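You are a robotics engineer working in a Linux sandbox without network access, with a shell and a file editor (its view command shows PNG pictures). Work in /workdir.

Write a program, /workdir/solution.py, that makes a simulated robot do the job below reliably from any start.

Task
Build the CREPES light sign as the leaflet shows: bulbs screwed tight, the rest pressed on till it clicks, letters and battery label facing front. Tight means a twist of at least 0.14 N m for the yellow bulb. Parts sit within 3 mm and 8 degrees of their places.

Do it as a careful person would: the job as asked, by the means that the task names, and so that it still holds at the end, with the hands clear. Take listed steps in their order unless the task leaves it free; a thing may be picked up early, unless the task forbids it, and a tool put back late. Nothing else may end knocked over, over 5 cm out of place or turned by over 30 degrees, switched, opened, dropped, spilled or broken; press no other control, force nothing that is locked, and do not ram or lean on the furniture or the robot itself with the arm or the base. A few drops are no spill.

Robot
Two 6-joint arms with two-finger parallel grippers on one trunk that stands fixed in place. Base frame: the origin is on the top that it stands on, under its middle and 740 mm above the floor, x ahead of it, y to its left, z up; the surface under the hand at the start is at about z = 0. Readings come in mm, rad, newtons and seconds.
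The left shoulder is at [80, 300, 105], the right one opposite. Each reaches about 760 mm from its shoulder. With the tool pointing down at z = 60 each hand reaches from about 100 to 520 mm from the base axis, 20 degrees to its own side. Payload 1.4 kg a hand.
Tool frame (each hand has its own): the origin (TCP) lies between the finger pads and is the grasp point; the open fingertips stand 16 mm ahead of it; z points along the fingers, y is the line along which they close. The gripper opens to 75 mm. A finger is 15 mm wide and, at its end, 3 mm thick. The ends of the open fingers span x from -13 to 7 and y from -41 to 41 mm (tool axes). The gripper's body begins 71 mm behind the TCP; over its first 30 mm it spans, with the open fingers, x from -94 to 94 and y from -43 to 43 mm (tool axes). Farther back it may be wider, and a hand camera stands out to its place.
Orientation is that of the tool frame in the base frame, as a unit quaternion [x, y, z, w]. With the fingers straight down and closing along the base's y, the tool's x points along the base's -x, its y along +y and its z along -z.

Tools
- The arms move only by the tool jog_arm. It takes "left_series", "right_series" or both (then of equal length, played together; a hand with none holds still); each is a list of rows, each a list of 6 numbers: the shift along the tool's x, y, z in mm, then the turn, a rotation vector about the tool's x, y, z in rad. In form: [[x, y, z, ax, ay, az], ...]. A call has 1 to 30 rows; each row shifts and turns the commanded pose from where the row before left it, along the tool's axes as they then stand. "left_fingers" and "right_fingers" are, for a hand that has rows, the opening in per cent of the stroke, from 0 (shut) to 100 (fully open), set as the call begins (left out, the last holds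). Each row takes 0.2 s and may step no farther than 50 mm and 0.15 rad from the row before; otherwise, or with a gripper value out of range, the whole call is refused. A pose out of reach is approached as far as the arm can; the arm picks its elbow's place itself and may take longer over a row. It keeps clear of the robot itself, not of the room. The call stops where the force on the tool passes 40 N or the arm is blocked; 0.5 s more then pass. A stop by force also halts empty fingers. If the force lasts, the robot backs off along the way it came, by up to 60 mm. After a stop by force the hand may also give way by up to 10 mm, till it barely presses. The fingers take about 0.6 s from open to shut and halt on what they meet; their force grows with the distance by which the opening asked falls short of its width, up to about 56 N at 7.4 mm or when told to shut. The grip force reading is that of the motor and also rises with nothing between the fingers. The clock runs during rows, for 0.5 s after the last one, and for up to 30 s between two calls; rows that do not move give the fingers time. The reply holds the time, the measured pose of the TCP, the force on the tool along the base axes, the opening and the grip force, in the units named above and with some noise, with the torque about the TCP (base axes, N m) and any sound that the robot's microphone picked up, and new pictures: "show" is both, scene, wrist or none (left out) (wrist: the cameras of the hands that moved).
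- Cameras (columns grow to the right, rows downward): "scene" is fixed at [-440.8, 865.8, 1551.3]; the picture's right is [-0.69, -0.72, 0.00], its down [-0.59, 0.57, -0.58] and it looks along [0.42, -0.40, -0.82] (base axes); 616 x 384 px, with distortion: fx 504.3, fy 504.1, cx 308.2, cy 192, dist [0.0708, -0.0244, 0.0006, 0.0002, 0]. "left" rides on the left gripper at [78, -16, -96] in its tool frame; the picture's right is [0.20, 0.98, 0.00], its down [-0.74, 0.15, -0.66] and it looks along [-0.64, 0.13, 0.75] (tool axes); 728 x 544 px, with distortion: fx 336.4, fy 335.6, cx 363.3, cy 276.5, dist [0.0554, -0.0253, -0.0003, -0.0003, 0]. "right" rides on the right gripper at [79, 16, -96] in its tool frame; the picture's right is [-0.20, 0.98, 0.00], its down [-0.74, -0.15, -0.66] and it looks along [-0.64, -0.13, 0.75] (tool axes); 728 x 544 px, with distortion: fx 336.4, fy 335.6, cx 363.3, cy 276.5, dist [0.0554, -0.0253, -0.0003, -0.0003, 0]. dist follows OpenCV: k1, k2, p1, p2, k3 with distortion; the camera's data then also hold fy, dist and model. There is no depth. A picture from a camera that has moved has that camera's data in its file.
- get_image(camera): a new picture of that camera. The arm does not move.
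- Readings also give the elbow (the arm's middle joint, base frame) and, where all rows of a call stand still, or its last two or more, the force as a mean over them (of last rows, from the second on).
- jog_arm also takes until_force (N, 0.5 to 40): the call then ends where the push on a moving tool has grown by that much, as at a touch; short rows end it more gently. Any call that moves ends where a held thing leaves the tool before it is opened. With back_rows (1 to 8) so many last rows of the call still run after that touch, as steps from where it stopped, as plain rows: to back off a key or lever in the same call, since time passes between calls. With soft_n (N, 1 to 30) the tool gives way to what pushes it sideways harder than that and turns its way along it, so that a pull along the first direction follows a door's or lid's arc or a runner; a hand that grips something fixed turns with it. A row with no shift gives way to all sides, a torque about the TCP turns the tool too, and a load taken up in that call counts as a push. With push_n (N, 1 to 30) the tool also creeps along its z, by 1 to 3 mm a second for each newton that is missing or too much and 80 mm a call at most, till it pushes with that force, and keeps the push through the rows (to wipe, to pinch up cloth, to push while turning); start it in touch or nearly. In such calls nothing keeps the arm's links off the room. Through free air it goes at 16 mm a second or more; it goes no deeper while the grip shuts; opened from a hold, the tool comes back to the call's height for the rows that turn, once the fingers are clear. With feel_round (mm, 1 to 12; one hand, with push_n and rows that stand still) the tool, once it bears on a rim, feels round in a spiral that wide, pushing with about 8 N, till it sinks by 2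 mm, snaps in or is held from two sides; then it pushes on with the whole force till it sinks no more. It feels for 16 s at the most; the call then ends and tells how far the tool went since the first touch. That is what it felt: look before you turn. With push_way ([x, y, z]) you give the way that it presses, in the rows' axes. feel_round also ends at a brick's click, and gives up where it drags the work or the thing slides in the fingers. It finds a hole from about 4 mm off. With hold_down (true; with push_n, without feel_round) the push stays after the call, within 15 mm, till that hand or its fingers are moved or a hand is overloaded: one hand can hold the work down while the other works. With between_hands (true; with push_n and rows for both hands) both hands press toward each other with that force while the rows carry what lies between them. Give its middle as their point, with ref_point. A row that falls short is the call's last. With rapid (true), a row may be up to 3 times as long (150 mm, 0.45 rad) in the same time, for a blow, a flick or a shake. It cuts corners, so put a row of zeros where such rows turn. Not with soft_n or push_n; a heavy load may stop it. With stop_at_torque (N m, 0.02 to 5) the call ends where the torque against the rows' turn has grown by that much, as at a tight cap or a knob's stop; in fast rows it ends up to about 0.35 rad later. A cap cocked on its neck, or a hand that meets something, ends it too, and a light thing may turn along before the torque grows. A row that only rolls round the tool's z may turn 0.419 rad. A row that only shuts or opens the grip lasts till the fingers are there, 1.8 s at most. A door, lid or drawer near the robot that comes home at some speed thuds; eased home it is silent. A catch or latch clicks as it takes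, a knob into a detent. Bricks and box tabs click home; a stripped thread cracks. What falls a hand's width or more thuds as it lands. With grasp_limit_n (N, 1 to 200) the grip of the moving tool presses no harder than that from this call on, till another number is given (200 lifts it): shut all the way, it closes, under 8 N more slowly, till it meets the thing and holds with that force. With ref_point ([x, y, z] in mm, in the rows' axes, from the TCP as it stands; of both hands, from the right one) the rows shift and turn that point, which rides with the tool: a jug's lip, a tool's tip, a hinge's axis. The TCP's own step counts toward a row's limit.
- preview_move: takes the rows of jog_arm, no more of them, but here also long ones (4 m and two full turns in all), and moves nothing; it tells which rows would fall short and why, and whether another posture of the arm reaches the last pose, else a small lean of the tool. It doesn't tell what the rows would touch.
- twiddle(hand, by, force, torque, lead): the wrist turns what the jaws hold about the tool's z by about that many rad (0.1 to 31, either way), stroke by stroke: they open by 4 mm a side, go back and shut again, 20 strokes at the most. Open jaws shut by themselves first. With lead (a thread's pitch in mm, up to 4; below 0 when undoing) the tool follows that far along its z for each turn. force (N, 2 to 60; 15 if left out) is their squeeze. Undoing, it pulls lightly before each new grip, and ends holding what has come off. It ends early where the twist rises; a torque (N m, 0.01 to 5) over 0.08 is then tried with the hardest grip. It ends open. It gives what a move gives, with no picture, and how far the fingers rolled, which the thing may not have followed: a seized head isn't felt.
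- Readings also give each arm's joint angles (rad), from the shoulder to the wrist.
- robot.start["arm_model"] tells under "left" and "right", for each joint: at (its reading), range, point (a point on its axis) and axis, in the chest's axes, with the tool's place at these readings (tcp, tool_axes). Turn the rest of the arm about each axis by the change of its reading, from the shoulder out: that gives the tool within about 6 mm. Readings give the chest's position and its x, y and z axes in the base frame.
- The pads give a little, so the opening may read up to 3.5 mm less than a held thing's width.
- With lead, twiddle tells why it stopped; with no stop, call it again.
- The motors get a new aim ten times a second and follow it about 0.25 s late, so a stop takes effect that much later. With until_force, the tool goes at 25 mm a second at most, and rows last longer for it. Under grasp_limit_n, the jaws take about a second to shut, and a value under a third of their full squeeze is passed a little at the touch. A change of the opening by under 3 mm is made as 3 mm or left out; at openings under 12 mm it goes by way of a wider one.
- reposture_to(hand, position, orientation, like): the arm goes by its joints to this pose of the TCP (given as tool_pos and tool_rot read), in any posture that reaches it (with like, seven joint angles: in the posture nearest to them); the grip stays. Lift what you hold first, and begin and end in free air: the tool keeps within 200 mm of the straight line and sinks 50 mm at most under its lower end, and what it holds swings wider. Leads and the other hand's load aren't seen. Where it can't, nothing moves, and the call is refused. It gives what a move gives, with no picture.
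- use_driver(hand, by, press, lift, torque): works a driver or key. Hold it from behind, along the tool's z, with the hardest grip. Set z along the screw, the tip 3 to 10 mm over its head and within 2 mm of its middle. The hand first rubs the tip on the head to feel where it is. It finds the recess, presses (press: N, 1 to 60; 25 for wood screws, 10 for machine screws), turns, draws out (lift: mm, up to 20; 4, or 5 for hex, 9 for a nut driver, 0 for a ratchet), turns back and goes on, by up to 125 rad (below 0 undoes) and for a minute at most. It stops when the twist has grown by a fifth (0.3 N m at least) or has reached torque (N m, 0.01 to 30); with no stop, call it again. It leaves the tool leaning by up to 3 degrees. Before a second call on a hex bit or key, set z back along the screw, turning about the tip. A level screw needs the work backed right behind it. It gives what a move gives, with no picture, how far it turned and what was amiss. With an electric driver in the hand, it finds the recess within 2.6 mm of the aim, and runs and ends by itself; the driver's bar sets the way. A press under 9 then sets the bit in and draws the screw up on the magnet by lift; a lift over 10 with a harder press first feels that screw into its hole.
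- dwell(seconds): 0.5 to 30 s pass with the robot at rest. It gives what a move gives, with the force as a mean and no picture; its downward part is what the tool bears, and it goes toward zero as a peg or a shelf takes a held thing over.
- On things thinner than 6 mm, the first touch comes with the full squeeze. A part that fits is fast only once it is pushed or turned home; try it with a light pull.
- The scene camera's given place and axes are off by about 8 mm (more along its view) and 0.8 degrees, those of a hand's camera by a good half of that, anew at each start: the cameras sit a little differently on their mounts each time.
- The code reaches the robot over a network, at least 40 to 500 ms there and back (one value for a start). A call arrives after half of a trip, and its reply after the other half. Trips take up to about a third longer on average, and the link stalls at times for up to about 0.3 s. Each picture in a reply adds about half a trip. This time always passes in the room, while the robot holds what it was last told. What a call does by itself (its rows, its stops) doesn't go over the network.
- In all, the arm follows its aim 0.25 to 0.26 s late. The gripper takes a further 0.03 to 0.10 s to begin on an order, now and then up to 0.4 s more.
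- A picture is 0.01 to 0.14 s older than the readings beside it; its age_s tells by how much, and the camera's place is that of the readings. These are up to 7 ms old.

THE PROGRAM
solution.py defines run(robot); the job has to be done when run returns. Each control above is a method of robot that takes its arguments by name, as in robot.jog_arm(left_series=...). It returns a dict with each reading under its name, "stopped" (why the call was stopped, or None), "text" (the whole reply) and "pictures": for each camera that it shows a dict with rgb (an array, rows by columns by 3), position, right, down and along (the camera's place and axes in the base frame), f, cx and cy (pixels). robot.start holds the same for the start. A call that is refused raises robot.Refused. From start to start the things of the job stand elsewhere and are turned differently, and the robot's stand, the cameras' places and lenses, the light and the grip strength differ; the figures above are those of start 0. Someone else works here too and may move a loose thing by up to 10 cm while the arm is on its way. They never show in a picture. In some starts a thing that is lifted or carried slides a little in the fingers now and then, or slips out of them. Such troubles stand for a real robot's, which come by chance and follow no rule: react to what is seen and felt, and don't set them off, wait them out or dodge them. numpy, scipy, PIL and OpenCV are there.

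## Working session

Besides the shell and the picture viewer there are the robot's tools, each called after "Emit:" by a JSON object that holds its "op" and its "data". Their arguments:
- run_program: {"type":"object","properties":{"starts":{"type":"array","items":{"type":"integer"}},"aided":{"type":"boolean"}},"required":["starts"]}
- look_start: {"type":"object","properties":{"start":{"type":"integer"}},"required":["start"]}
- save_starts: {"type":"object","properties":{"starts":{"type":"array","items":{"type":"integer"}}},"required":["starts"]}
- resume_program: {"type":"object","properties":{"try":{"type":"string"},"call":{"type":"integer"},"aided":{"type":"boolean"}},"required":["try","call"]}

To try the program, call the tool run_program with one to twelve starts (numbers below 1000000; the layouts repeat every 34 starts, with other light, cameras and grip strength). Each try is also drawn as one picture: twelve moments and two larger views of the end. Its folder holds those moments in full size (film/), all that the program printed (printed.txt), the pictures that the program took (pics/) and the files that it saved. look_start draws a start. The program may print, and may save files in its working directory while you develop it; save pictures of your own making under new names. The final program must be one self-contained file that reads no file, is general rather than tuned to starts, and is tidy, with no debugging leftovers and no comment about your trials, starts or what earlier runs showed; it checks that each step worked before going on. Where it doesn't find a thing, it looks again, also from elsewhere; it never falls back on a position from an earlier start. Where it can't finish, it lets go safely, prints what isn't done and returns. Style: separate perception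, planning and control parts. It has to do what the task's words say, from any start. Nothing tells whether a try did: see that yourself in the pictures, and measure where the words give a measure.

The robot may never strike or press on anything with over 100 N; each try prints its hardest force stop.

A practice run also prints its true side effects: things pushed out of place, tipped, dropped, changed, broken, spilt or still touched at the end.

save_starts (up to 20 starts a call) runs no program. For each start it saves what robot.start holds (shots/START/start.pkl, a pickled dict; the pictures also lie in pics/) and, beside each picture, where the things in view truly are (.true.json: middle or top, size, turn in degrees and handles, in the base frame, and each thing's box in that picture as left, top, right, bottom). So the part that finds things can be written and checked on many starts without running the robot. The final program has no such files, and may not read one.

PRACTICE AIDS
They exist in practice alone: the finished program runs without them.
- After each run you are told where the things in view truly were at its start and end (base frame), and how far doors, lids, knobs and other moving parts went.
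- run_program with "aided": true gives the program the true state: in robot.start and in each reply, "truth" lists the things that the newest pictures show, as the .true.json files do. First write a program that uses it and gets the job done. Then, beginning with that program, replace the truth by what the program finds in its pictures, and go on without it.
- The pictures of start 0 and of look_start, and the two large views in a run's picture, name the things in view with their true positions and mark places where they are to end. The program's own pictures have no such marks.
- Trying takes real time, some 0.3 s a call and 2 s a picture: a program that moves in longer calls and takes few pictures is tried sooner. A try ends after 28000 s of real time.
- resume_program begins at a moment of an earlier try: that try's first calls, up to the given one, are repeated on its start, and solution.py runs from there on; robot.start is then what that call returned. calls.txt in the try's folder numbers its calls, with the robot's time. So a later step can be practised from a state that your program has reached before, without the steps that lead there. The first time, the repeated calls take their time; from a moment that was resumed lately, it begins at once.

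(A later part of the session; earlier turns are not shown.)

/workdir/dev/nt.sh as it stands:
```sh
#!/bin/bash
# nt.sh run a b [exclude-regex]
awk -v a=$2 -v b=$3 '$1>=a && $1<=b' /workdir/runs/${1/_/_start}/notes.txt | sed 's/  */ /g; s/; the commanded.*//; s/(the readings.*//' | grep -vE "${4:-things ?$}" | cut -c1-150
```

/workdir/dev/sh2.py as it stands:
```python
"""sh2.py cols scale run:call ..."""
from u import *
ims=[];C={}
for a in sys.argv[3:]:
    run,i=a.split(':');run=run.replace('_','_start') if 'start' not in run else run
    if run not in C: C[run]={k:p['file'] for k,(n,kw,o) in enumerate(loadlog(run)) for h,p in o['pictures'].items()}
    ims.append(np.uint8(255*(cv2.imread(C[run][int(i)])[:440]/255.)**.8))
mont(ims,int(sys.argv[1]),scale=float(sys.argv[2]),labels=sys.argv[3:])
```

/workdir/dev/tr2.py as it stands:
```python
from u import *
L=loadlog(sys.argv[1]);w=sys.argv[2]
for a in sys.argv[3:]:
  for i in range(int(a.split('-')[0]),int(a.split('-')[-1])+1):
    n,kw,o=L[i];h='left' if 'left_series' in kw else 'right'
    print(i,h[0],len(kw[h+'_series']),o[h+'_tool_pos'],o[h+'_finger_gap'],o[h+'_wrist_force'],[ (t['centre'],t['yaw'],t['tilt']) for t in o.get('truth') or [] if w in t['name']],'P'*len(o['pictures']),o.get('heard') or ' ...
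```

```bash
cd /workdir/dev; python3 sh2.py 3 0.5 016_36:346 016_36:349 016_36:353 016_36:357 016_36:362 016_39:239 2>&1 | tail -1; ./nt.sh 016_39 236 246; python3 tr2.py 016_start39 batt 238-242 | cut -c1-130
```

```text
238 746s put
238 746s PLAN battery [ 241. -221. 15.] r/55>[200. -40. 1.]u r/0>[ 352. -202. 30.]u cpu 2.9
239 756s sight battery 0.96 110 [-7.1 -6.3 -5.3 0.1 0.9 -1. ]
240 758s REPLY stopped in row 6 (right hand): the force on the tool passed its limit at 40 N 
242 760s PRINT battery: the battery was not gripped
242 760s PLAN battery [ 234. -218. 15.] r/60>[200. -40. 1.]u r/0>[ 352. -201. 30.]u cpu 5.1
243 767s sight battery 0.96 44 [ 2. -0.1 2.7 -0. -0.2 -0. ]
245 770s took 39.60 [-0.1 0. -0.1 -0. 0.6 -0. ] F [-0.9, -0.7, -0.7]
238 r 2 [224.5, -177.2, 51.5] 62.0 [0.4, -1.1, 0.1] [([239.0, -218.0, 14.0], 15.0, 90)]  
239 r 29 [263.1, -273.4, 60.1] 54.1 [-0.6, -0.2, 1.9] [([239.0, -218.0, 14.0], 15.0, 90)] P 
240 r 6 [249.0, -250.6, 21.3] 54.1 [-0.5, -0.9, 0.8] [([239.0, -218.0, 14.0], 15.0, 90)]  
241 r 1 [249.0, -250.6, 21.3] 54.1 [0.1, -2.1, 1.2] [([239.0, -218.0, 14.0], 15.0, 90)]  
242 r 2 [256.0, -272.6, 54.6] 54.1 [-0.5, 0.6, -0.2] [([239.0, -218.0, 14.0], 15.0, 90)]  
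```

View /workdir/pics/a.png

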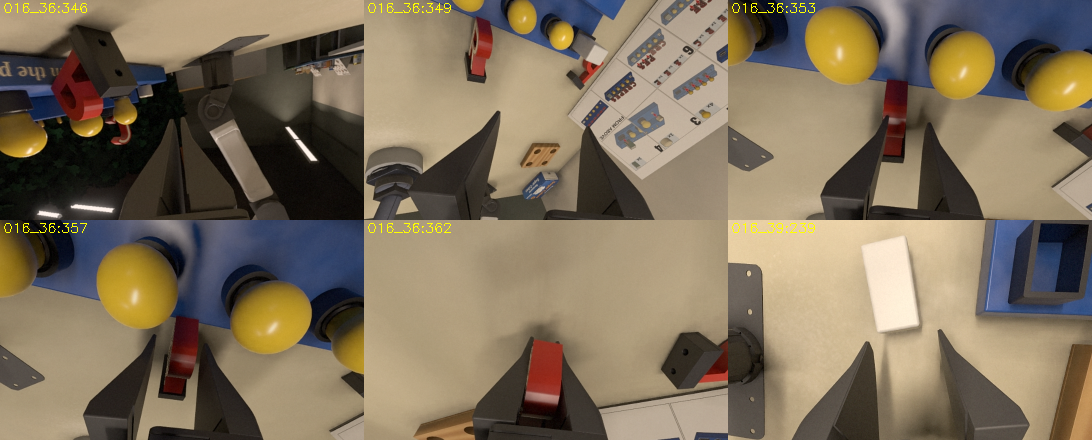

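```bash
cd /workdir/dev; X="things ?$| held \[| seat "; ./nt.sh 016_56 425 462 "$X| look |PRINT" | cut -c1-110 | head -24; ./nt.sh 016_64 369 380 "$X| look |PRINT"| cut -c1-110 | head -12; ./nt.sh 016_65 248 256 "$X"; ./nt.sh 016_66 192 206 "$X"; ./nt.sh 016_66 300 307 "$X"
```

```text
425 1312s REPLY head pan, tilt: [0.267, 0.988]
426 1314s REPLY head pan, tilt: [0.267, 0.988]
427 1316s REPLY head pan, tilt: [0.267, 0.988]
428 1318s REPLY head pan, tilt: [0.267, 0.988]
429 1321s REPLY head pan, tilt: [0.267, 0.988]
429 1321s sink [-0.6 0.3 1.5 0. 0. 0.1] [3.1, 1.1, 2.6]
430 1322s REPLY head pan, tilt: [0.267, 0.988]
430 1322s bear 18.00 [ 0.8 -1.2 -1.7 -0.1 -0.5 0.1] [0.2, 1.1, 16.6]
431 1324s REPLY head pan, tilt: [0.267, 0.988] | heard: snap
431 1324s bear 26.00 [ 2.6 -2.3 -5.1 -0.6 -0.9 -0.1] [-1.4, -1.2, 21.6]
432 1325s REPLY head pan, tilt: [0.267, 0.988]
432 1325s bear 0.00 [-1. 0.5 0.2 0. 0. 0.1] [-1.3, -1.0, -4.5]
433 1327s REPLY head pan, tilt: [0.267, 0.988]
434 1328s REPLY head pan, tilt: [0.267, 0.988]
434 1328s DONE letter 5 (E)
434 1328s PLAN letter 6 (S) [497. 3. 13.] cpu 1.6
434 1328s DRAG S [497. 3. 13.] False None cpu 4.6
435 1338s REPLY head pan, tilt: [0.267, 0.988]
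436 1342s REPLY head pan, tilt: [0.267, 0.988]
436 1342s PLAN letter 6 (S) [497. 3. 13.] cpu 1.4
436 1342s DRAG S [497. 3. 13.] False None cpu 3.7
437 1352s REPLY head pan, tilt: [0.267, 0.988]
438 1356s REPLY head pan, tilt: [0.267, 0.988]
438 1356s PLAN letter 6 (S) [497. 3. 13.] cpu 1.8
369 1107s REPLY head pan, tilt: [0.18, 0.92] | stopped in row 24 (left hand): the held thing left the tool
370 1108s REPLY head pan, tilt: [0.18, 0.92]
371 1114s REPLY head pan, tilt: [0.18, 0.92]
372 1118s REPLY head pan, tilt: [0.18, 0.92]
372 1118s things P(489,242)0.5*
372 1118s PLAN letter 4 (P) [489. 243. 25.] cpu 1.3
372 1118s DRAG P [489. 243. 25.] False None cpu 0.0
373 1122s REPLY head pan, tilt: [0.18, 0.92]
373 1122s PLAN letter 4 (P) [489. 243. 25.] cpu 1.0
373 1122s DRAG P [489. 243. 25.] False None cpu 0.0
374 1127s REPLY head pan, tilt: [0.18, 0.92]
374 1127s PLAN letter 4 (P) [489. 243. 25.] cpu 1.0
248 754s sight battery 0.91 74 [-5.8 4.6 3.1 0.9 -0.5 4.9]
253 760s PRINT battery: the battery was not gripped
253 760s PLAN battery [ 480. -125. 38.] r/32>[280. 140. 1.]u l/16>[473. 41. 30.]u cpu 3.1
255 771s sight battery 0.91 120 [ 0.9 -2.7 -4. -0.1 0.1 -0.1]
192 569s bulb left 0.32 0.93/68 TRUE [188.0, 26.0, 63.0] yaw -105.0 tilt 0
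192 569s DONE bulb 1
192 569s PLAN knob [ 159. -249. 10.] r/24>[ 160. -120. 0.]u r/0>[117. 56. 34.]u cpu 3.2
194 581s sight knob 0.94 111 [-3. 3.9 -0.5 -0. -0. -0. ]
195 583s REPLY right hand out of reach, approached as far as the arm can: row 5 (row 5: the arm would meet the robot's body; short by 11.0 mm and 0.0 
197 585s PRINT knob: the knob was not gripped
197 585s PLAN knob [ 155. -248. 10.] r/24>[ 340. -400. 0.]u r/0>[117. 56. 34.]u cpu 3.1
198 589s sight knob 0.91 107 [-0.5 0.2 -0.4 0.2 -0.1 -0. ]
199 591s REPLY right hand out of reach, approached as far as the arm can: row 5 (row 5: the arm would meet the robot's body; short by 11.0 mm and 0.0 
201 593s PRINT knob: the knob was not gripped
201 593s PLAN knob [ 155. -247. 11.] r/24>[ 200. -120. 0.]u r/0>[117. 56. 34.]u cpu 3.6
202 598s sight knob 0.94 111 [ 0.7 0.1 -0.5 0. 0.1 -0. ]
204 601s FORCE [6.5, 4.0, 14.7] correct
205 603s took 26.70 [-2.2 0. 0.6 -0. -0.6 0. ] F [4.0, 1.3, 10.7]
301 858s put
301 858s PLAN letter 3 (E) [400. 199. 13.] l/55>[400. 200. 0.]u l/7>[284. 76. 62.]u cpu 11.1
302 871s sight E 0.59 177 [ 1.6 -1.6 -1.6 0.1 0.8 -0.1]
303 873s FORCE [5.3, 4.6, 19.5] take
304 874s FORCE [5.2, 3.4, 19.0] grip
305 875s PRINT letter 3 (E): the E was not gripped
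305 875s PLAN letter 3 (E) [397. 198. 13.] l/60>[440. 400. 0.]u l/7>[284. 76. 62.]u cpu 10.3
306 887s sight E 0.58 180 [ 0.1 -1.5 -0.1 0.1 -0.1 -0. ]
```

```bash
cd /workdir && ls && wc -l src/*.py && ls runs | tail -30
```

```text
dev
pics
runs
shots
solution.py
src
start0
    13 src/00_head.py
   163 src/10_geometry.py
   192 src/20_solids.py
   117 src/30_parts.py
   235 src/40_vision.py
    74 src/42_search.py
   110 src/45_calibration.py
   172 src/55_grips.py
   145 src/60_space.py
   120 src/65_transfers.py
   128 src/66_strokes.py
    55 src/67_views.py
   195 src/70_rig.py
   310 src/75_eyes.py
   133 src/78_room.py
   235 src/80_moves.py
   214 src/81_scout.py
   108 src/82_fitting.py
    74 src/85_screwing.py
    96 src/86_plans.py
   175 src/90_job.py
  3064 total
014_start7
014_start8
015_start17
015_start18
015_start19
015_start20
015_start21
015_start23
015_start24
015_start25
015_start26
015_start27
015_start28
015_start29
016_start34
016_start35
016_start36
016_start37
016_start39
016_start43
016_start47
016_start56
016_start63
016_start64
016_start65
016_start66
sol013.py
sol014.py
sol015.py
sol016.py
```

```bash
cd /workdir && cat src/80*.py
```

```text
# ----------------------------------------------------------------------------------------------
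# Control: taking, carrying and putting down
# ----------------------------------------------------------------------------------------------

PARKED = np.array([-0.5, -0.35, 1.2, 1.45, np.pi / 2, 0.0])
DRAG_PRESS, DRAG_FRICTION = 8.0, 0.4


class NoWay(Setback):
    """There is not room enough for a move."""


@dataclass
class Hold:
    """A part in a hand: its pose in the tool frame as it was gripped, and as it was last seen."""
    arm: Arm
    thing: Thing
    grip: Grip
    gripped: np.ndarray
    in_tool: np.ndarray

    @property
    def pose(self):
        return self.arm.tool @ self.in_tool

    def tool_for(self, frame):
        return frame @ inverse(self.in_tool)


class Mover:
    """Moves the arms and the parts about without touching anything else."""

    def __init__(self, rig, eyes, room):
        self.rig, self.eyes, self.room = rig, eyes, room
        self.hold = None

    def reach(self, arm, *without, coming=()):
        """What an arm can do while the other is parked, leaving some parts out of account."""
        heights = self.room.heights(without, coming)
        parked, points, _ = arm_chain(OTHER[arm.hand], PARKED)
        for x, y, _ in np.linspace(points[2], parked[:3, 3], 5):
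            stamp_column(heights, x, y, 85, WALL)
        return Reach(arm.shape, self.rig.calibration, Terrain(heights))

    def reaches(self, *without, coming=()):
        return {hand: self.reach(arm, *without, coming=coming) for hand, arm in self.rig.arms.items()}

    def move(self, arm, ends, gap=None, look=False, **options):
        """Runs through row ends that should meet nothing."""
        stopped = arm.jog(ends + ends[-1:] * look, gap, look, **options)
        if look and not stopped and arm.astray(ends[-1]):
            arm.resume()
            stopped = "it fell short" if apart(arm.reading, ends[-1])[0] > 20.0 else None
        self.checked(stopped)

    def checked(self, stopped=None):
        """Makes sure that a held part is still there and that the last move was not stopped."""
        hold = self.hold
        if hold and hold.arm.gap < 0.45 * hold.grip.width:
            hold.thing.pose, hold.thing.dropped, self.hold = hold.pose, True, None
            self.room.lose(hold.thing)
            raise Setback(f"the {hold.thing.kind.name} slipped out of the fingers")
        if stopped:
            raise Setback(f"a move was cut short: {stopped}")

    def travel(self, arm, joints, gap=None, first=(), look=True):
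        """Goes through the row ends of first, then by a free way to the joint angles."""
        hold = self.hold if self.hold and self.hold.arm is arm else None
        start = arm_joints(arm.hand, first[-1]) if len(first) else arm.joints
        load = carry(hold.in_tool, hold.thing.kind.shell) if hold else None
        path = self.reach(arm, hold and hold.thing).route(start, joints, max(arm.gap, gap or 0.0), load)
        if path is None:
            raise NoWay(f"no free way for the {arm.hand} arm")
        self.move(arm, [*first, *arm.way(path)], gap, look)
        arm.aim = blend(arm.aim, arm.reading, 0.75)

    def rise(self, arm, height):
        """Raises the hand straight up, if it is lower than that."""
        reach, here = self.reach(arm), arm.tool
        path = [reach.joints(reach.eased(shift(0, 0, step) @ here)) for step in np.arange(0.0, height - here[2, 3], 10.0)]
        if len(path) > 1:
            arm.jog(arm.way(np.clip(path, reach.low, reach.high)))

    def park(self, arm):
        if np.abs(arm.joints - PARKED)[:5].max() > 0.1:
            self.travel(arm, np.append(PARKED[:5], np.clip(arm.joints[5], -1.0, 1.0)), look=False)

    def working_arm(self, hand):
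        self.park(self.rig.arms[OTHER[hand]])
        return self.rig.arms[hand]

    def bring(self, arm, tool, within, tries=2):
        """Corrects the aim till the tool is that near a pose; returns how far off it stays."""
        for _ in range(tries):
            distance, angle = apart(arm.tool, tool)
            if distance < within and angle < within / 80 or distance > 9.0 or arm.strained:
                break
            arm.correct(tool)
        return apart(arm.tool, tool)[0]

    def back_off(self, arm, gap=None, look=False):
        """Opens the fingers, if asked, and draws the hand back along itself."""
        if gap is not None:
            arm.grip(gap)
        here = arm.tool
        ends = arm.line(here, self.reach(arm).eased(here @ shift(0, 0, -BACK_OFF)), STEADY)
        arm.jog(ends + ends[-1:] * look, look=look)

    def come_near(self, hand, thing, source, tool, gap):
        """Goes to just behind a tool pose at a part and measures the part; returns the arm and that pose anew."""
        arm = self.working_arm(hand)
        reach = self.reach(arm, thing)
        self.travel(arm, reach.joints(reach.eased(tool @ shift(0, 0, -BACK_OFF))), gap)
        found = self.sight(arm, thing, source)
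        corrected = thing.pose @ inverse(source) @ tool
        distance, angle = apart(tool, corrected)
        if distance > 16 or angle > 0.25 or reach.room(corrected) < -0.01 or reach.clearance(corrected, gap) < 0.0:
            raise Setback(f"the {thing.kind.name} does not lie as was thought")
        return arm, found @ inverse(source) @ tool

    def sight(self, arm, thing, source):
        """Measures a resting part from nearby and makes sure what it is; returns its pose as this arm sees it."""
        picture, kind = self.eyes.picture(arm), thing.kind
        others = [(other.kind.model, other.pose) for other in self.room.things if other is not thing]
        fit, found = self.eyes.find_nearby(picture, kind, source, others + [(self.eyes.base, self.rig.calibration.base)])
        face_on = abs(unit(picture.camera[:3, 3] - thing.middle) @ source[:3, 1]) > 0.55
        if kind.colour == RED and fit.count > 20 and face_on and thing.credit < np.inf:
            self.room.rename(thing, self.eyes.likeliest_letter(picture, kind, found))
            if thing.kind is not kind:
                raise Setback(f"the {kind.name} has turned out to be the {thing.kind.name}")
        if fit.support < kind.least_support or fit.count < 20:
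            self.room.lose(thing)
            raise Setback(f"the {kind.name} is not where it was")
        if abs(source[2, 3] - nearest_rest(kind, source)[0][2, 3]) < 8:
            self.eyes.learn(picture, fit, at_height(found, nearest_rest(kind, source)[0]))
        found = nearest_rest(kind, picture.camera @ fit.seen_from)[1]
        thing.pose = at_height(found, source)
        return found

    def take(self, thing, transfer):
        """Goes to a part, measures it from nearby and grips it."""
        grip, reach = transfer.grip, self.reach(self.rig.arms[transfer.hand], thing)
        tool, wide = transfer.source @ grip.tool, opening_for(grip.width)
        gap = max((wide, wide - 4.0, wide - 8.0), key=lambda gap: min(reach.clearance(tool, gap), 10.0))
        thing.shunned.append((transfer.hand, grip))
        arm, tool = self.come_near(transfer.hand, thing, transfer.source, tool, gap)
        over = self.reach(arm).eased(tool @ shift(0, 0, -0.75 * BACK_OFF))
        stopped = arm.jog(arm.line(arm.tool, over, SLOW) + arm.line(over, tool, (12.0, 0.04)))
        if not stopped and self.bring(arm, tool, 1.8) < 5.0:
            arm.grip(0.0, grasp_limit_n=thing.kind.squeeze)
            if abs(arm.gap - grip.width + 1.0) < 5.0:
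                astray = to_step(inverse(arm.tool) @ tool) * ([1, 0, 1, 1, 1, 1] if thing.kind.name == "bulb" else
                                                               [1, 0, 1, 0, 1, 0])
                in_tool = from_step(astray) @ inverse(grip.tool)
                self.hold, thing.seat = Hold(arm, thing, grip, in_tool, in_tool), None
                return
        self.back_off(arm, gap)
        raise Setback(f"the {thing.kind.name} was not gripped")

    def regard(self, picture):
        """Measures anew how the held part sits in the fingers, and whether it has slid."""
        hold = self.hold
        near = [(thing.kind.model, thing.pose) for thing in self.room.things
                if thing is not hold.thing and norm(thing.middle - picture.camera[:3, 3]) < 150]
        hold.in_tool, slid = self.eyes.find_held(picture, hold.thing.kind, hold.gripped, near)
        if slid:
            hold.gripped = hold.in_tool

    def lift_clear(self):
        """Raises the held part straight up, out of what it may be caught in; returns whether it is still held."""
        hold = self.hold
        self.rise(hold.arm, hold.arm.tool[2, 3] + np.clip(125.0 - carry(hold.pose, hold.thing.kind.shell)[:, 2].min(), 0.0, 45.0))
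        try:
            self.regard(self.eyes.picture(hold.arm))
            self.checked()
        except Setback as setback:
            print(setback)
        return self.hold is not None

    def carry_over(self, target, lift, over, spare=0.0):
        """Lifts the held part and brings it to that high over a pose, or up to spare higher if there is room."""
        hold, first = self.hold, []
        arm, here, reach = hold.arm, hold.arm.tool, self.reach(hold.arm, hold.thing)
        if lift:
            first += arm.line(here, shift(0, 0, lift) @ here, SLOW)
            first += arm.line(shift(0, 0, lift) @ here, reach.eased(shift(0, 0, lift + 15) @ here), STEADY)
        for height in over + np.linspace(spare, 0.0, 1 + int(spare / 8)):
            tool = reach.eased(hold.tool_for(shift(0, 0, height) @ target))
            if reach.room(tool) > -0.02 and reach.clearance(tool, arm.gap) > LEAST_CLEARANCE:
                break
        self.travel(arm, reach.joints(tool), first=first)

    def put_down(self, target):
        """Sets the held part, which hangs just over a place on the table, down there."""
        hold, arm = self.hold, self.hold.arm
        self.regard(self.eyes.picture(arm))
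        tool, reach = hold.tool_for(target), self.reach(arm, hold.thing)
        if reach.room(tool) < -0.03 or reach.clearance(tool, opening_for(hold.grip.width)) < -6.0:
            raise Setback(f"the {hold.thing.kind.name} has slid too far to be put down there")
        over, tool = reach.eased(shift(0, 0, 8.5) @ tool), shift(0, 0, -1.5) @ tool
        arm.jog(arm.line(arm.tool, over, SLOW) + arm.line(over, tool, (5.0, 0.03)))
        self.checked()
        self.let_go(shift(*(hold.pose - target)[:2, 3], 0) @ target, opening_for(hold.grip.width))

    def abandon(self):
        """Lowers the held part till it meets something, and lets go of it there."""
        hold, arm = self.hold, self.hold.arm
        height = max(carry(hold.pose, hold.thing.kind.shell)[:, 2].min(), 1.0)
        arm.jog(arm.line(arm.tool, shift(0, 0, -height) @ arm.tool, SLOW), until_force=10.0)
        self.let_go(hold.pose, opening_for(hold.grip.width))
        hold.thing.dropped = True
        self.room.lose(hold.thing)

    def let_go(self, frame, gap, seat=None):
        hold, self.hold = self.hold, None
        hold.thing.pose, hold.thing.seat, hold.thing.shunned = frame, seat, []
        self.room.follow_base()
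        self.back_off(hold.arm, gap)

    def drag(self, thing, drag):
        """Presses the shut fingertips on a part, draws it along the table, and measures it where it ends up."""
        arm, tool = self.come_near(drag.hand, thing, thing.pose, drag.tool, 0.0)
        over = shift(0, 0, 12) @ tool
        slide = pose(position=np.outer(np.linspace(0, 1, 2 + int(norm(drag.pull) / 10)), drag.pull) - 2.5 * UP) @ tool
        forces = DRAG_PRESS * (np.outer(ramp(np.arange(len(slide)), 0, 2), DRAG_FRICTION * unit(drag.pull)) - UP)
        pressed = [arm_pose(arm.hand, arm.joints_for(step) + arm.bearing(step, step[:3, 3], force))
                   for step, force in zip(slide, forces)]
        stopped = arm.jog(arm.line(arm.tool, over, SLOW) + paced(np.array([arm.as_read(over), pressed[0]]), (6.0, 0.03))
                          + pressed[:1] + pressed + pressed[-1:])
        thing.pose, thing.shunned = shift(*(arm.tool - tool)[:2, 3], 0) @ thing.pose, []
        here, reach = arm.tool, self.reach(arm, thing)
        over = reach.eased(shift(0, 0, 14) @ here)
        self.move(arm, arm.line(here, over, SLOW) + arm.line(over, reach.eased(over @ shift(0, 0, -25)), STEADY), look=True)
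        self.sight(arm, thing, thing.pose)
        self.checked(stopped)
```

```bash
cd /workdir && cat src/75*.py
```

```text
# ----------------------------------------------------------------------------------------------
# Perception with the hands' cameras
# ----------------------------------------------------------------------------------------------

BODY_ROW = 435
COLOUR_HEIGHTS = {RED: 20.0, YELLOW: 50.0, PALE: 24.0}
# The steps (mm and rad, in the tool frame) by which a held part may have slid and turned.
SHORT_SLIDES = [(x, 0, z, 0, pitch, 0) for x, z, pitch in ((0, 0, 0), (0, 0, 0.2), (0, 0, -0.2), (7, 3, 0), (-7, 3, 0), (0, 7, 0))]
LONG_SLIDES = [(x, 0, z, 0, pitch, 0) for pitch in (0, 0.4, -0.4, 0.9, -0.9)
               for x, z in ((0, 0), (0, 14), (0, 27), (14, 8), (-14, 8), (14, 21), (-14, 21), (27, 12), (-27, 12))]
LONG_SLIDES += [(0, 0, 0, x, 0, z) for x, z in ((0.17, 0), (-0.17, 0), (0, 0.17), (0, -0.17))]


@dataclass(eq=False)
class Thing:
    """A part of the kit: where it was last seen, how credibly, and the grips and views already tried on it."""
    kind: Kind
    pose: np.ndarray
    credit: float = 1.0
    seat: Seat = None
    seated: bool = False
    oriented: bool = False
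    dropped: bool = False
    shunned: list = field(default_factory=list)
    views: list = field(default_factory=list)

    @property
    def middle(self):
        return carry(self.pose, self.kind.model.middle)

    @property
    def upright(self):
        return abs(self.pose[2, 2]) > 0.9


@dataclass(eq=False)
class Clue:
    """What pictures have shown at one place, as (picture, thing), and the views that were aimed at it."""
    finds: list
    views: list = field(default_factory=list)

    def is_about(self, thing):
        first = self.finds[0][1]
        return first.kind.colour == thing.kind.colour and norm(first.middle - thing.middle) < 35

    def vote(self, kind):
        return sum(thing.credit for _, thing in self.finds if thing.kind is kind)

    def best(self, kind):
        return max((thing for _, thing in self.finds if thing.kind is kind), key=lambda thing: thing.credit)


def nearest_rest(kind, frame):
    """The rest that is most like a pose, and that pose made to lie so, at its own height."""
    ups = np.array([rest[2, :3] for rest in kind.rests])
    up = frame[2, :3]
    if kind.round:
        ups = ups @ turn(2, np.arctan2(up[1], up[0]) - np.arctan2(ups[-1, 1], ups[-1, 0])).T
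    index = np.argmax(ups @ up)
    rotation = swing(frame[:3, :3] @ ups[index], UP) @ frame[:3, :3]
    return kind.rests[index], pose(rotation, carry(frame, kind.model.middle) - rotation @ kind.model.middle)


class Eyes:
    """Takes pictures with the true camera poses, and finds and measures things in them."""

    def __init__(self, rig, kinds):
        self.rig, self.calibration, self.kinds = rig, rig.calibration, kinds
        self.base, self.globe = base_model(), globe_model()
        self.base_skin = self.base.skin(4)
        self.fingers = {side: fingers_model([side], 0.0) for side in (-1, 1)}

    def find_mount(self, arm):
        """Finds the camera's true place on the gripper from the outline of the open fingers."""
        picture = Picture(self.rig.shot(arm.hand))
        picture.hidden[BODY_ROW:] = 1
        guess, model = inverse(picture.given) @ arm.reading, fingers_model((-1, 1), arm.gap)
        spread = spread_of(4.0, 0.3, inverse(guess)[:3, 3])
        starts = [shift(x, y, 0) @ guess for x, y in ((0, 0), (5, 0), (-5, 0), (0, 5), (0, -5))]
        fit = max((fit_model(model, picture, guess, spread, [16, 10, 6, 3, 1.5], start=start) for start in starts),
                  key=lambda fit: fit.support)
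        if arm.mount is None or fit.support > arm.mount_support:
            arm.mount, arm.mount_support = inverse(fit.seen_from), fit.support

    def picture(self, arm, wait=False):
        """A picture in which the robot's own parts are marked."""
        picture = Picture(self.rig.shot(arm.hand, wait))
        picture.arm, picture.joints, picture.gap = arm, arm.joints, arm.gap
        self.placed(picture)
        picture.hidden[BODY_ROW:] = 1
        for link in self.rig.links(arm):
            picture.cover(carry(inverse(picture.camera), link), 2)
        picture.body = picture.hidden.copy()
        for side in (-1, 1):
            rings = finger_rings(FINGER + [FINGER_ROOT], side) + [0, side * arm.gap / 2, 0]
            for k in range(len(rings) - 1):
                picture.cover(carry(inverse(arm.mount), rings[k:k + 2].reshape(-1, 3)), 4)
        return picture

    def placed(self, picture):
        picture.tool = self.calibration.true_tool(picture.arm.hand, picture.joints)
        picture.camera = picture.tool @ picture.arm.mount
        return picture

    def measure(self, picture, model, guess, spread, reaches, others=(), start=np.eye(4)):
        """Fits a model that stands in the room; others are (model, pose) that may hide it; start is a first step."""
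        into = inverse(picture.camera)
        lever = adjoint(inverse(guess) @ picture.tool)
        spread = spread + lever @ self.calibration.doubt(picture.arm.hand, picture.joints) @ lever.T
        blockers = [(other, into @ at) for other, at in others]
        return fit_model(model, picture, into @ guess, spread, reaches, blockers, into @ guess @ start)

    def measure_base(self, picture, others):
        """Fits the base from nearby, and from a little to each side if that does not meet its edges well."""
        fits = [self.measure(picture, self.base, self.calibration.base, spread_of(1.0, 0.2), [14, 9, 6, 3, 2, 1.5], others)]
        if fits[0].support < 0.7:
            fits += [self.measure(picture, self.base, self.calibration.base, spread_of(3.0, 0.4), [6, 3, 2, 1.5], others,
                                  shift(x, y, 0)) for x, y in ((4, 0), (-4, 0), (0, 4), (0, -4))]
        return max(fits, key=lambda fit: fit.support + 0.03 * (fit is fits[0]))

    def measure_resting(self, picture, kind, guess, slack, reaches, others=()):
        """Fits a part that may have slid and turned on what it rests on; returns the fit and its pose."""
        spin = 0.1 if kind.round and guess[2, 2] > 0.9 else slack
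        spread = spread_of([slack, slack, 1], [0.7, 0.7, spin], kind.model.middle, guess[:3, :3].T)
        fit = self.measure(picture, kind.model, guess, spread, reaches, others)
        return fit, nearest_rest(kind, picture.camera @ fit.seen_from)[1]

    def measure_held(self, picture, model, guess, shifts, turns, reaches, others):
        """Fits a model between the fingers; the guess and its deviations (mm, degrees) are in the tool frame."""
        into, spread = inverse(picture.arm.mount), spread_of(shifts, turns, inverse(guess)[:3, 3], guess[:3, :3].T)
        blockers = [(self.fingers[side], into @ shift(0, side * picture.gap / 2, 0)) for side in (-1, 1)]
        blockers += [(other, inverse(picture.camera) @ at) for other, at in others]
        hidden, picture.hidden = picture.hidden, picture.body
        fit = fit_model(model, picture, into @ guess, spread, reaches, blockers)
        picture.hidden = hidden
        return fit

    def find_nearby(self, picture, kind, guess, others=()):
        """Fits a resting part that may be a finger's width from the guess; returns the fit and its pose."""
        near = [(model, at) for model, at in others if norm((at - guess)[:3, 3]) < 150 + norm(model.high)]
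        tries = [self.measure_resting(picture, kind, guess, 6.0, [20, 14, 9, 6, 3, 2], near)]
        if tries[0][0].support < 0.7:
            tries += [self.measure_resting(picture, kind, shift(x, y, 0) @ guess, 5.0, [14, 9, 6, 3, 2], near)
                      for x, y in ((10, 0), (-10, 0), (0, 10), (0, -10))]
        return max(tries, key=lambda found: found[0].support * min(found[0].count, 40))

    def find_on_seat(self, picture, kind, seat, place):
        """How high over a seat, which has that pose, a part stands on it; None if none does."""
        model, heights = (self.globe, (0.0, -THREAD_LENGTH)) if kind.name == "bulb" else (kind.model, (2.0, seat.lead))
        fit = max((self.measure(picture, model, place @ shift(0, 0, height), spread_of([0.5, 0.5, 5], 0.5),
                                [14, 9, 6, 3, 2, 1.5]) for height in heights), key=lambda fit: fit.support * fit.count)
        offset = carry(inverse(place) @ picture.camera @ fit.seen_from, model.middle) - model.middle
        standing = norm(offset[:2]) < 6.0 and min(heights) - 6.0 < offset[2] < max(heights) + 6.0
        return offset[2] if standing and fit.support > kind.least_support + 0.05 and fit.count > 20 else None

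    def find_held(self, picture, kind, gripped, others):
        """A held part's pose in the tool frame, and whether it has slid; a bulb hangs from its globe and does not tilt."""
        def fitted(step, shifts, turns, reaches):
            if kind.name == "bulb":
                step, turns = np.multiply(step, [1, 1, 1, 0, 0, 0]), 0.35
            return self.measure_held(picture, kind.model, from_step(np.array(step, float)) @ gripped, shifts, turns, reaches, others)

        def merit(fit):
            return fit.support * fit.count

        firm = loose = fitted(np.zeros(6), [1.5, 0.7, 1.5], [1.0, 1.5, 1.0], [9, 6, 3, 2, 1.5])
        for enough, steps, twist in ((0.7, SHORT_SLIDES, 1.5), (0.5, LONG_SLIDES, 5.0)):
            if loose.support < enough:
                leeway = [6.0, 0.7, 6.0], [twist, 12.0, twist]
                likely = sorted(steps, key=lambda step: -merit(fitted(step, *leeway, [16, 6])))[:4]
                loose = max([loose] + [fitted(step, *leeway, [16, 10, 6, 3, 2, 1.5]) for step in likely], key=merit)
        slid = loose.support > firm.support + 0.2 and loose.count > 1.15 * firm.count
        return picture.arm.mount @ (loose if slid else firm).seen_from, slid

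    def confirms(self, picture, thing):
        """Whether a picture shows a known part where it is thought to be."""
        return self.measure_resting(picture, thing.kind, thing.pose, 2.0, [4, 2])[0].support > 0.55

    def empty_above(self, picture, things):
        """For each pixel, the height down to which it is known to look through empty space."""
        into, floor = inverse(picture.camera), np.full(picture.hidden.shape, 255, np.uint8)
        blue = cv2.dilate(cv2.morphologyEx(np.uint8(picture.looks[BLUE] > 128), cv2.MORPH_CLOSE, disc(22)), disc(6))
        shapes = [(carry(self.calibration.base, self.base_skin[::7]), HIGH_STEP, blue)]
        shapes += [(points, points[:, 2].max() - 3, 1) for points in (carry(thing.pose, thing.kind.shell) for thing in things)]
        rim = np.c_[arc(0, 0, 36, 36, 0, 330, 12), np.full(12, 0.7 * BLOCK_TOP - BLOCK_FLOOR)]
        block = [thing.pose[:3, 3] + rim for thing in things if thing.kind.name == "bulb" and thing.upright]
        if block and np.ptp(block, (0, 1)).max() < 200:
            shapes.append((np.vstack(block), BLOCK_TOP, 1))
        for points, top, fitting in sorted(shapes, key=lambda shape: -shape[1]):
            outline = np.zeros_like(floor)
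            picture.cover(carry(into, points), 5, outline)
            floor[(outline & fitting) > 0] = min(top, 255)
        floor[cv2.morphologyEx(np.uint8(picture.looks[TABLE] > 128), cv2.MORPH_OPEN, disc(2)) > 0] = 0
        return cv2.morphologyEx(floor, cv2.MORPH_OPEN, disc(3))

    def learn(self, picture, fit, expected=None):
        self.calibration.learn(picture.arm.hand, picture.joints, picture.arm.mount, fit, expected)
        self.placed(picture)

    def search_base(self, picture, standing=()):
        """Looks for the base, with some parts standing on it, near its known place if it has one; returns a fit or None."""
        if self.calibration.sightings:
            known = self.calibration.base
            centre, half, turns = known[:3, 3] + 45.0 * UP, 350.0, [heading(known) + np.radians(np.arange(-12, 13, 3))]
        else:
            blue = patches((picture.looks[BLUE] > 128) & (picture.hidden == 0))
            flats = [flat for flat in (laid_flat(picture, patch, 45.0) for patch in blue) if foot_distance(flat[0]) < 700]
            centre, area = max(flats, key=lambda flat: flat[1], default=(None, 0.0))
            if area < 35000:
                return None
            half, turns = 400.0, np.radians(np.arange(0, 360, 4)).reshape(2, -1)
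        on_top = cv2.dilate(np.uint8(picture.looks[[RED, YELLOW]].max(0) > 128), disc(3)) * bool(standing)
        overhead = Overhead(picture, BLUE, picture.hidden | on_top, centre, half, 5.0)
        matches = [overhead.best(self.base, self.base_skin, np.eye(4), yaws) for yaws in turns]
        for thing in standing:
            picture.cover(carry(inverse(picture.camera) @ matches[0].pose @ thing.seat.frame, thing.kind.shell), 6)
        fits = [fit_model(self.base, picture, inverse(picture.camera) @ match.pose, spread_of(15, 3), [20, 14, 9, 6, 3, 2])
                for match in matches if match.shown > 0.4 and match.agreement > 0.4]
        fits = [fit for fit in fits if fit.support > 0.55 and fit.count > 150 and self._ends_agree(picture, fit)]
        return max(fits, key=lambda fit: fit.support, default=None)

    def _ends_agree(self, picture, fit):
        """Whether the blue ends where the fitted base does; its sockets alone would also fit one place along."""
        eye, votes = inverse(fit.seen_from)[:3, 3], []
        for end, (xs, zs, blue) in product((-1, 1), (((185, 200), [HIGH_STEP], True), ((235, 255), [0, HIGH_STEP], False))):
            points = np.array(list(product(np.multiply(end, xs), (22, 35, 55, 68), zs)), float)
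            pixels = picture.project(carry(fit.seen_from, points))
            on_base = self.base.first_hit(np.tile(eye, (len(points), 1)), unit(points - eye)) != NOTHING
            shown = picture.shows(pixels) & (on_base == blue)
            votes.append(None if shown.sum() < 3 else (picture.look_of(BLUE, pixels)[shown].mean() > 0.5) == blue)
        expected = self.calibration.sightings and apart(self.calibration.base, picture.camera @ fit.seen_from)[0] < 25
        return False not in votes and (all(votes[:2]) or all(votes[2:]) or bool(expected))

    def search_parts(self, picture, known, rests):
        """Parts, other than the known ones, in a picture from afar; rests lists (kind, rest, how likely)."""
        taken, found = np.zeros_like(picture.hidden), []

        def take(thing):
            picture.cover(carry(inverse(picture.camera) @ thing.pose, thing.kind.shell), 3, taken)

        for thing in known:
            take(thing)
        colours = sorted({kind.colour for kind, _, _ in rests})
        for colour, neck in [(colour, 1) for colour in colours] + [(PALE, 11)] * (PALE in colours):
            for pixels in patches((picture.looks[colour] > 128) & (picture.hidden == 0) & (taken == 0), neck):
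                while len(pixels) > 40:
                    centre, area = laid_flat(picture, pixels, COLOUR_HEIGHTS[colour])
                    steep = unit(picture.camera[:3, 3] - centre)[2] > 0.45
                    if not (steep and area < (7000 if colour == PALE else 14000) and foot_distance(centre) < 860):
                        break
                    overhead = Overhead(picture, colour, taken, centre, (65 if colour == PALE else 95) + area / 200, 2.5)
                    thing = self._identify(picture, overhead, [rest for rest in rests if rest[0].colour == colour
                                                               and area > rest[0].least_area])
                    if thing is None:
                        break
                    found.append(thing)
                    take(thing)
                    pixels = pixels[taken[pixels[:, 1], pixels[:, 0]] == 0]
        return found

    def _identify(self, picture, overhead, rests):
        """The part that explains a patch best, or None."""
        options = [(overhead.best(kind.model, kind.skin, rest, kind.yaws(rest)), kind, odds) for kind, rest, odds in rests]
        options.sort(key=lambda option: -option[0].gain * option[2])
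        best, best_score = None, 0.0
        for match, kind, odds in options[:3]:
            if match.shown < 0.6 or match.agreement < 0.35 or match.gain < 0.85 * options[0][0].gain * options[0][2]:
                continue
            fit, frame = self.measure_resting(picture, kind, match.pose, 4.0, [6, 4, 3, 2])
            score = match.gain * odds * np.sqrt(fit.support)
            if fit.support > 0.45 and score > best_score and self._stands_alone(picture, kind, frame):
                sight = overhead.eye - frame[:3, 3]
                clarity = match.shown ** 6 * unit(sight)[2] ** 2 * 300.0 / max(np.linalg.norm(sight), 300.0)
                best, best_score = Thing(kind, frame, fit.support * odds * clarity), score
        return best

    @staticmethod
    def _stands_alone(picture, kind, frame):
        """Whether a pale part has the table round it, unlike a pale patch on something else."""
        if kind.colour != PALE:
            return True
        points, near, far = carry(inverse(picture.camera) @ frame, kind.shell), *np.zeros((2,) + picture.hidden.shape, np.uint8)
        picture.cover(points, 5, near)
        picture.cover(points, 14, far)
        ring = (far > near) & (picture.hidden == 0)
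        return ring.any() and np.mean((picture.looks[STEEL] > 128)[ring] & (picture.looks[PALE] < 128)[ring]
                                      & (picture.looks[BLACK] < 128)[ring]) > 0.7

    def likeliest_letter(self, picture, kind, frame):
        """Which letter a close picture shows at a pose, given what it was taken for."""
        middle = carry(frame, kind.model.middle)
        overhead = Overhead(picture, RED, picture.hidden, middle, 110.0, 2.5)
        rest = shift(*-middle[:2], 0) @ frame
        gains = {other.name: overhead.best(other.model, other.skin, rest, [0.0]).gain + 120.0 * (other is kind)
                 for other in self.kinds.values() if other.colour == RED}
        return self.kinds[max(gains, key=gains.get)]

    def read_label(self, picture, frame):
        """The battery's pose with its label in front and the label's band on top; None if no band shows."""
        band = np.mgrid[-13:14:3, -14:-13, 42:70:2].reshape(3, -1).T
        best, most = None, 0.12
        for rotation in (np.eye(3), turn(0, np.pi), turn(1, np.pi), turn(2, np.pi)):
            middle = self.kinds["battery"].model.middle
            option = frame @ shift(*middle) @ pose(rotation) @ shift(*-middle)
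            pixels = picture.pixels_of(carry(option, band))
            facing = unit(picture.camera[:3, 3] - carry(option, band.mean(0))) @ -option[:3, 1]
            share = np.mean(picture.look_of(GREEN, pixels) * picture.shows(pixels))
            if facing > 0.2 and share > most:
                best, most = option, share
        return best
```

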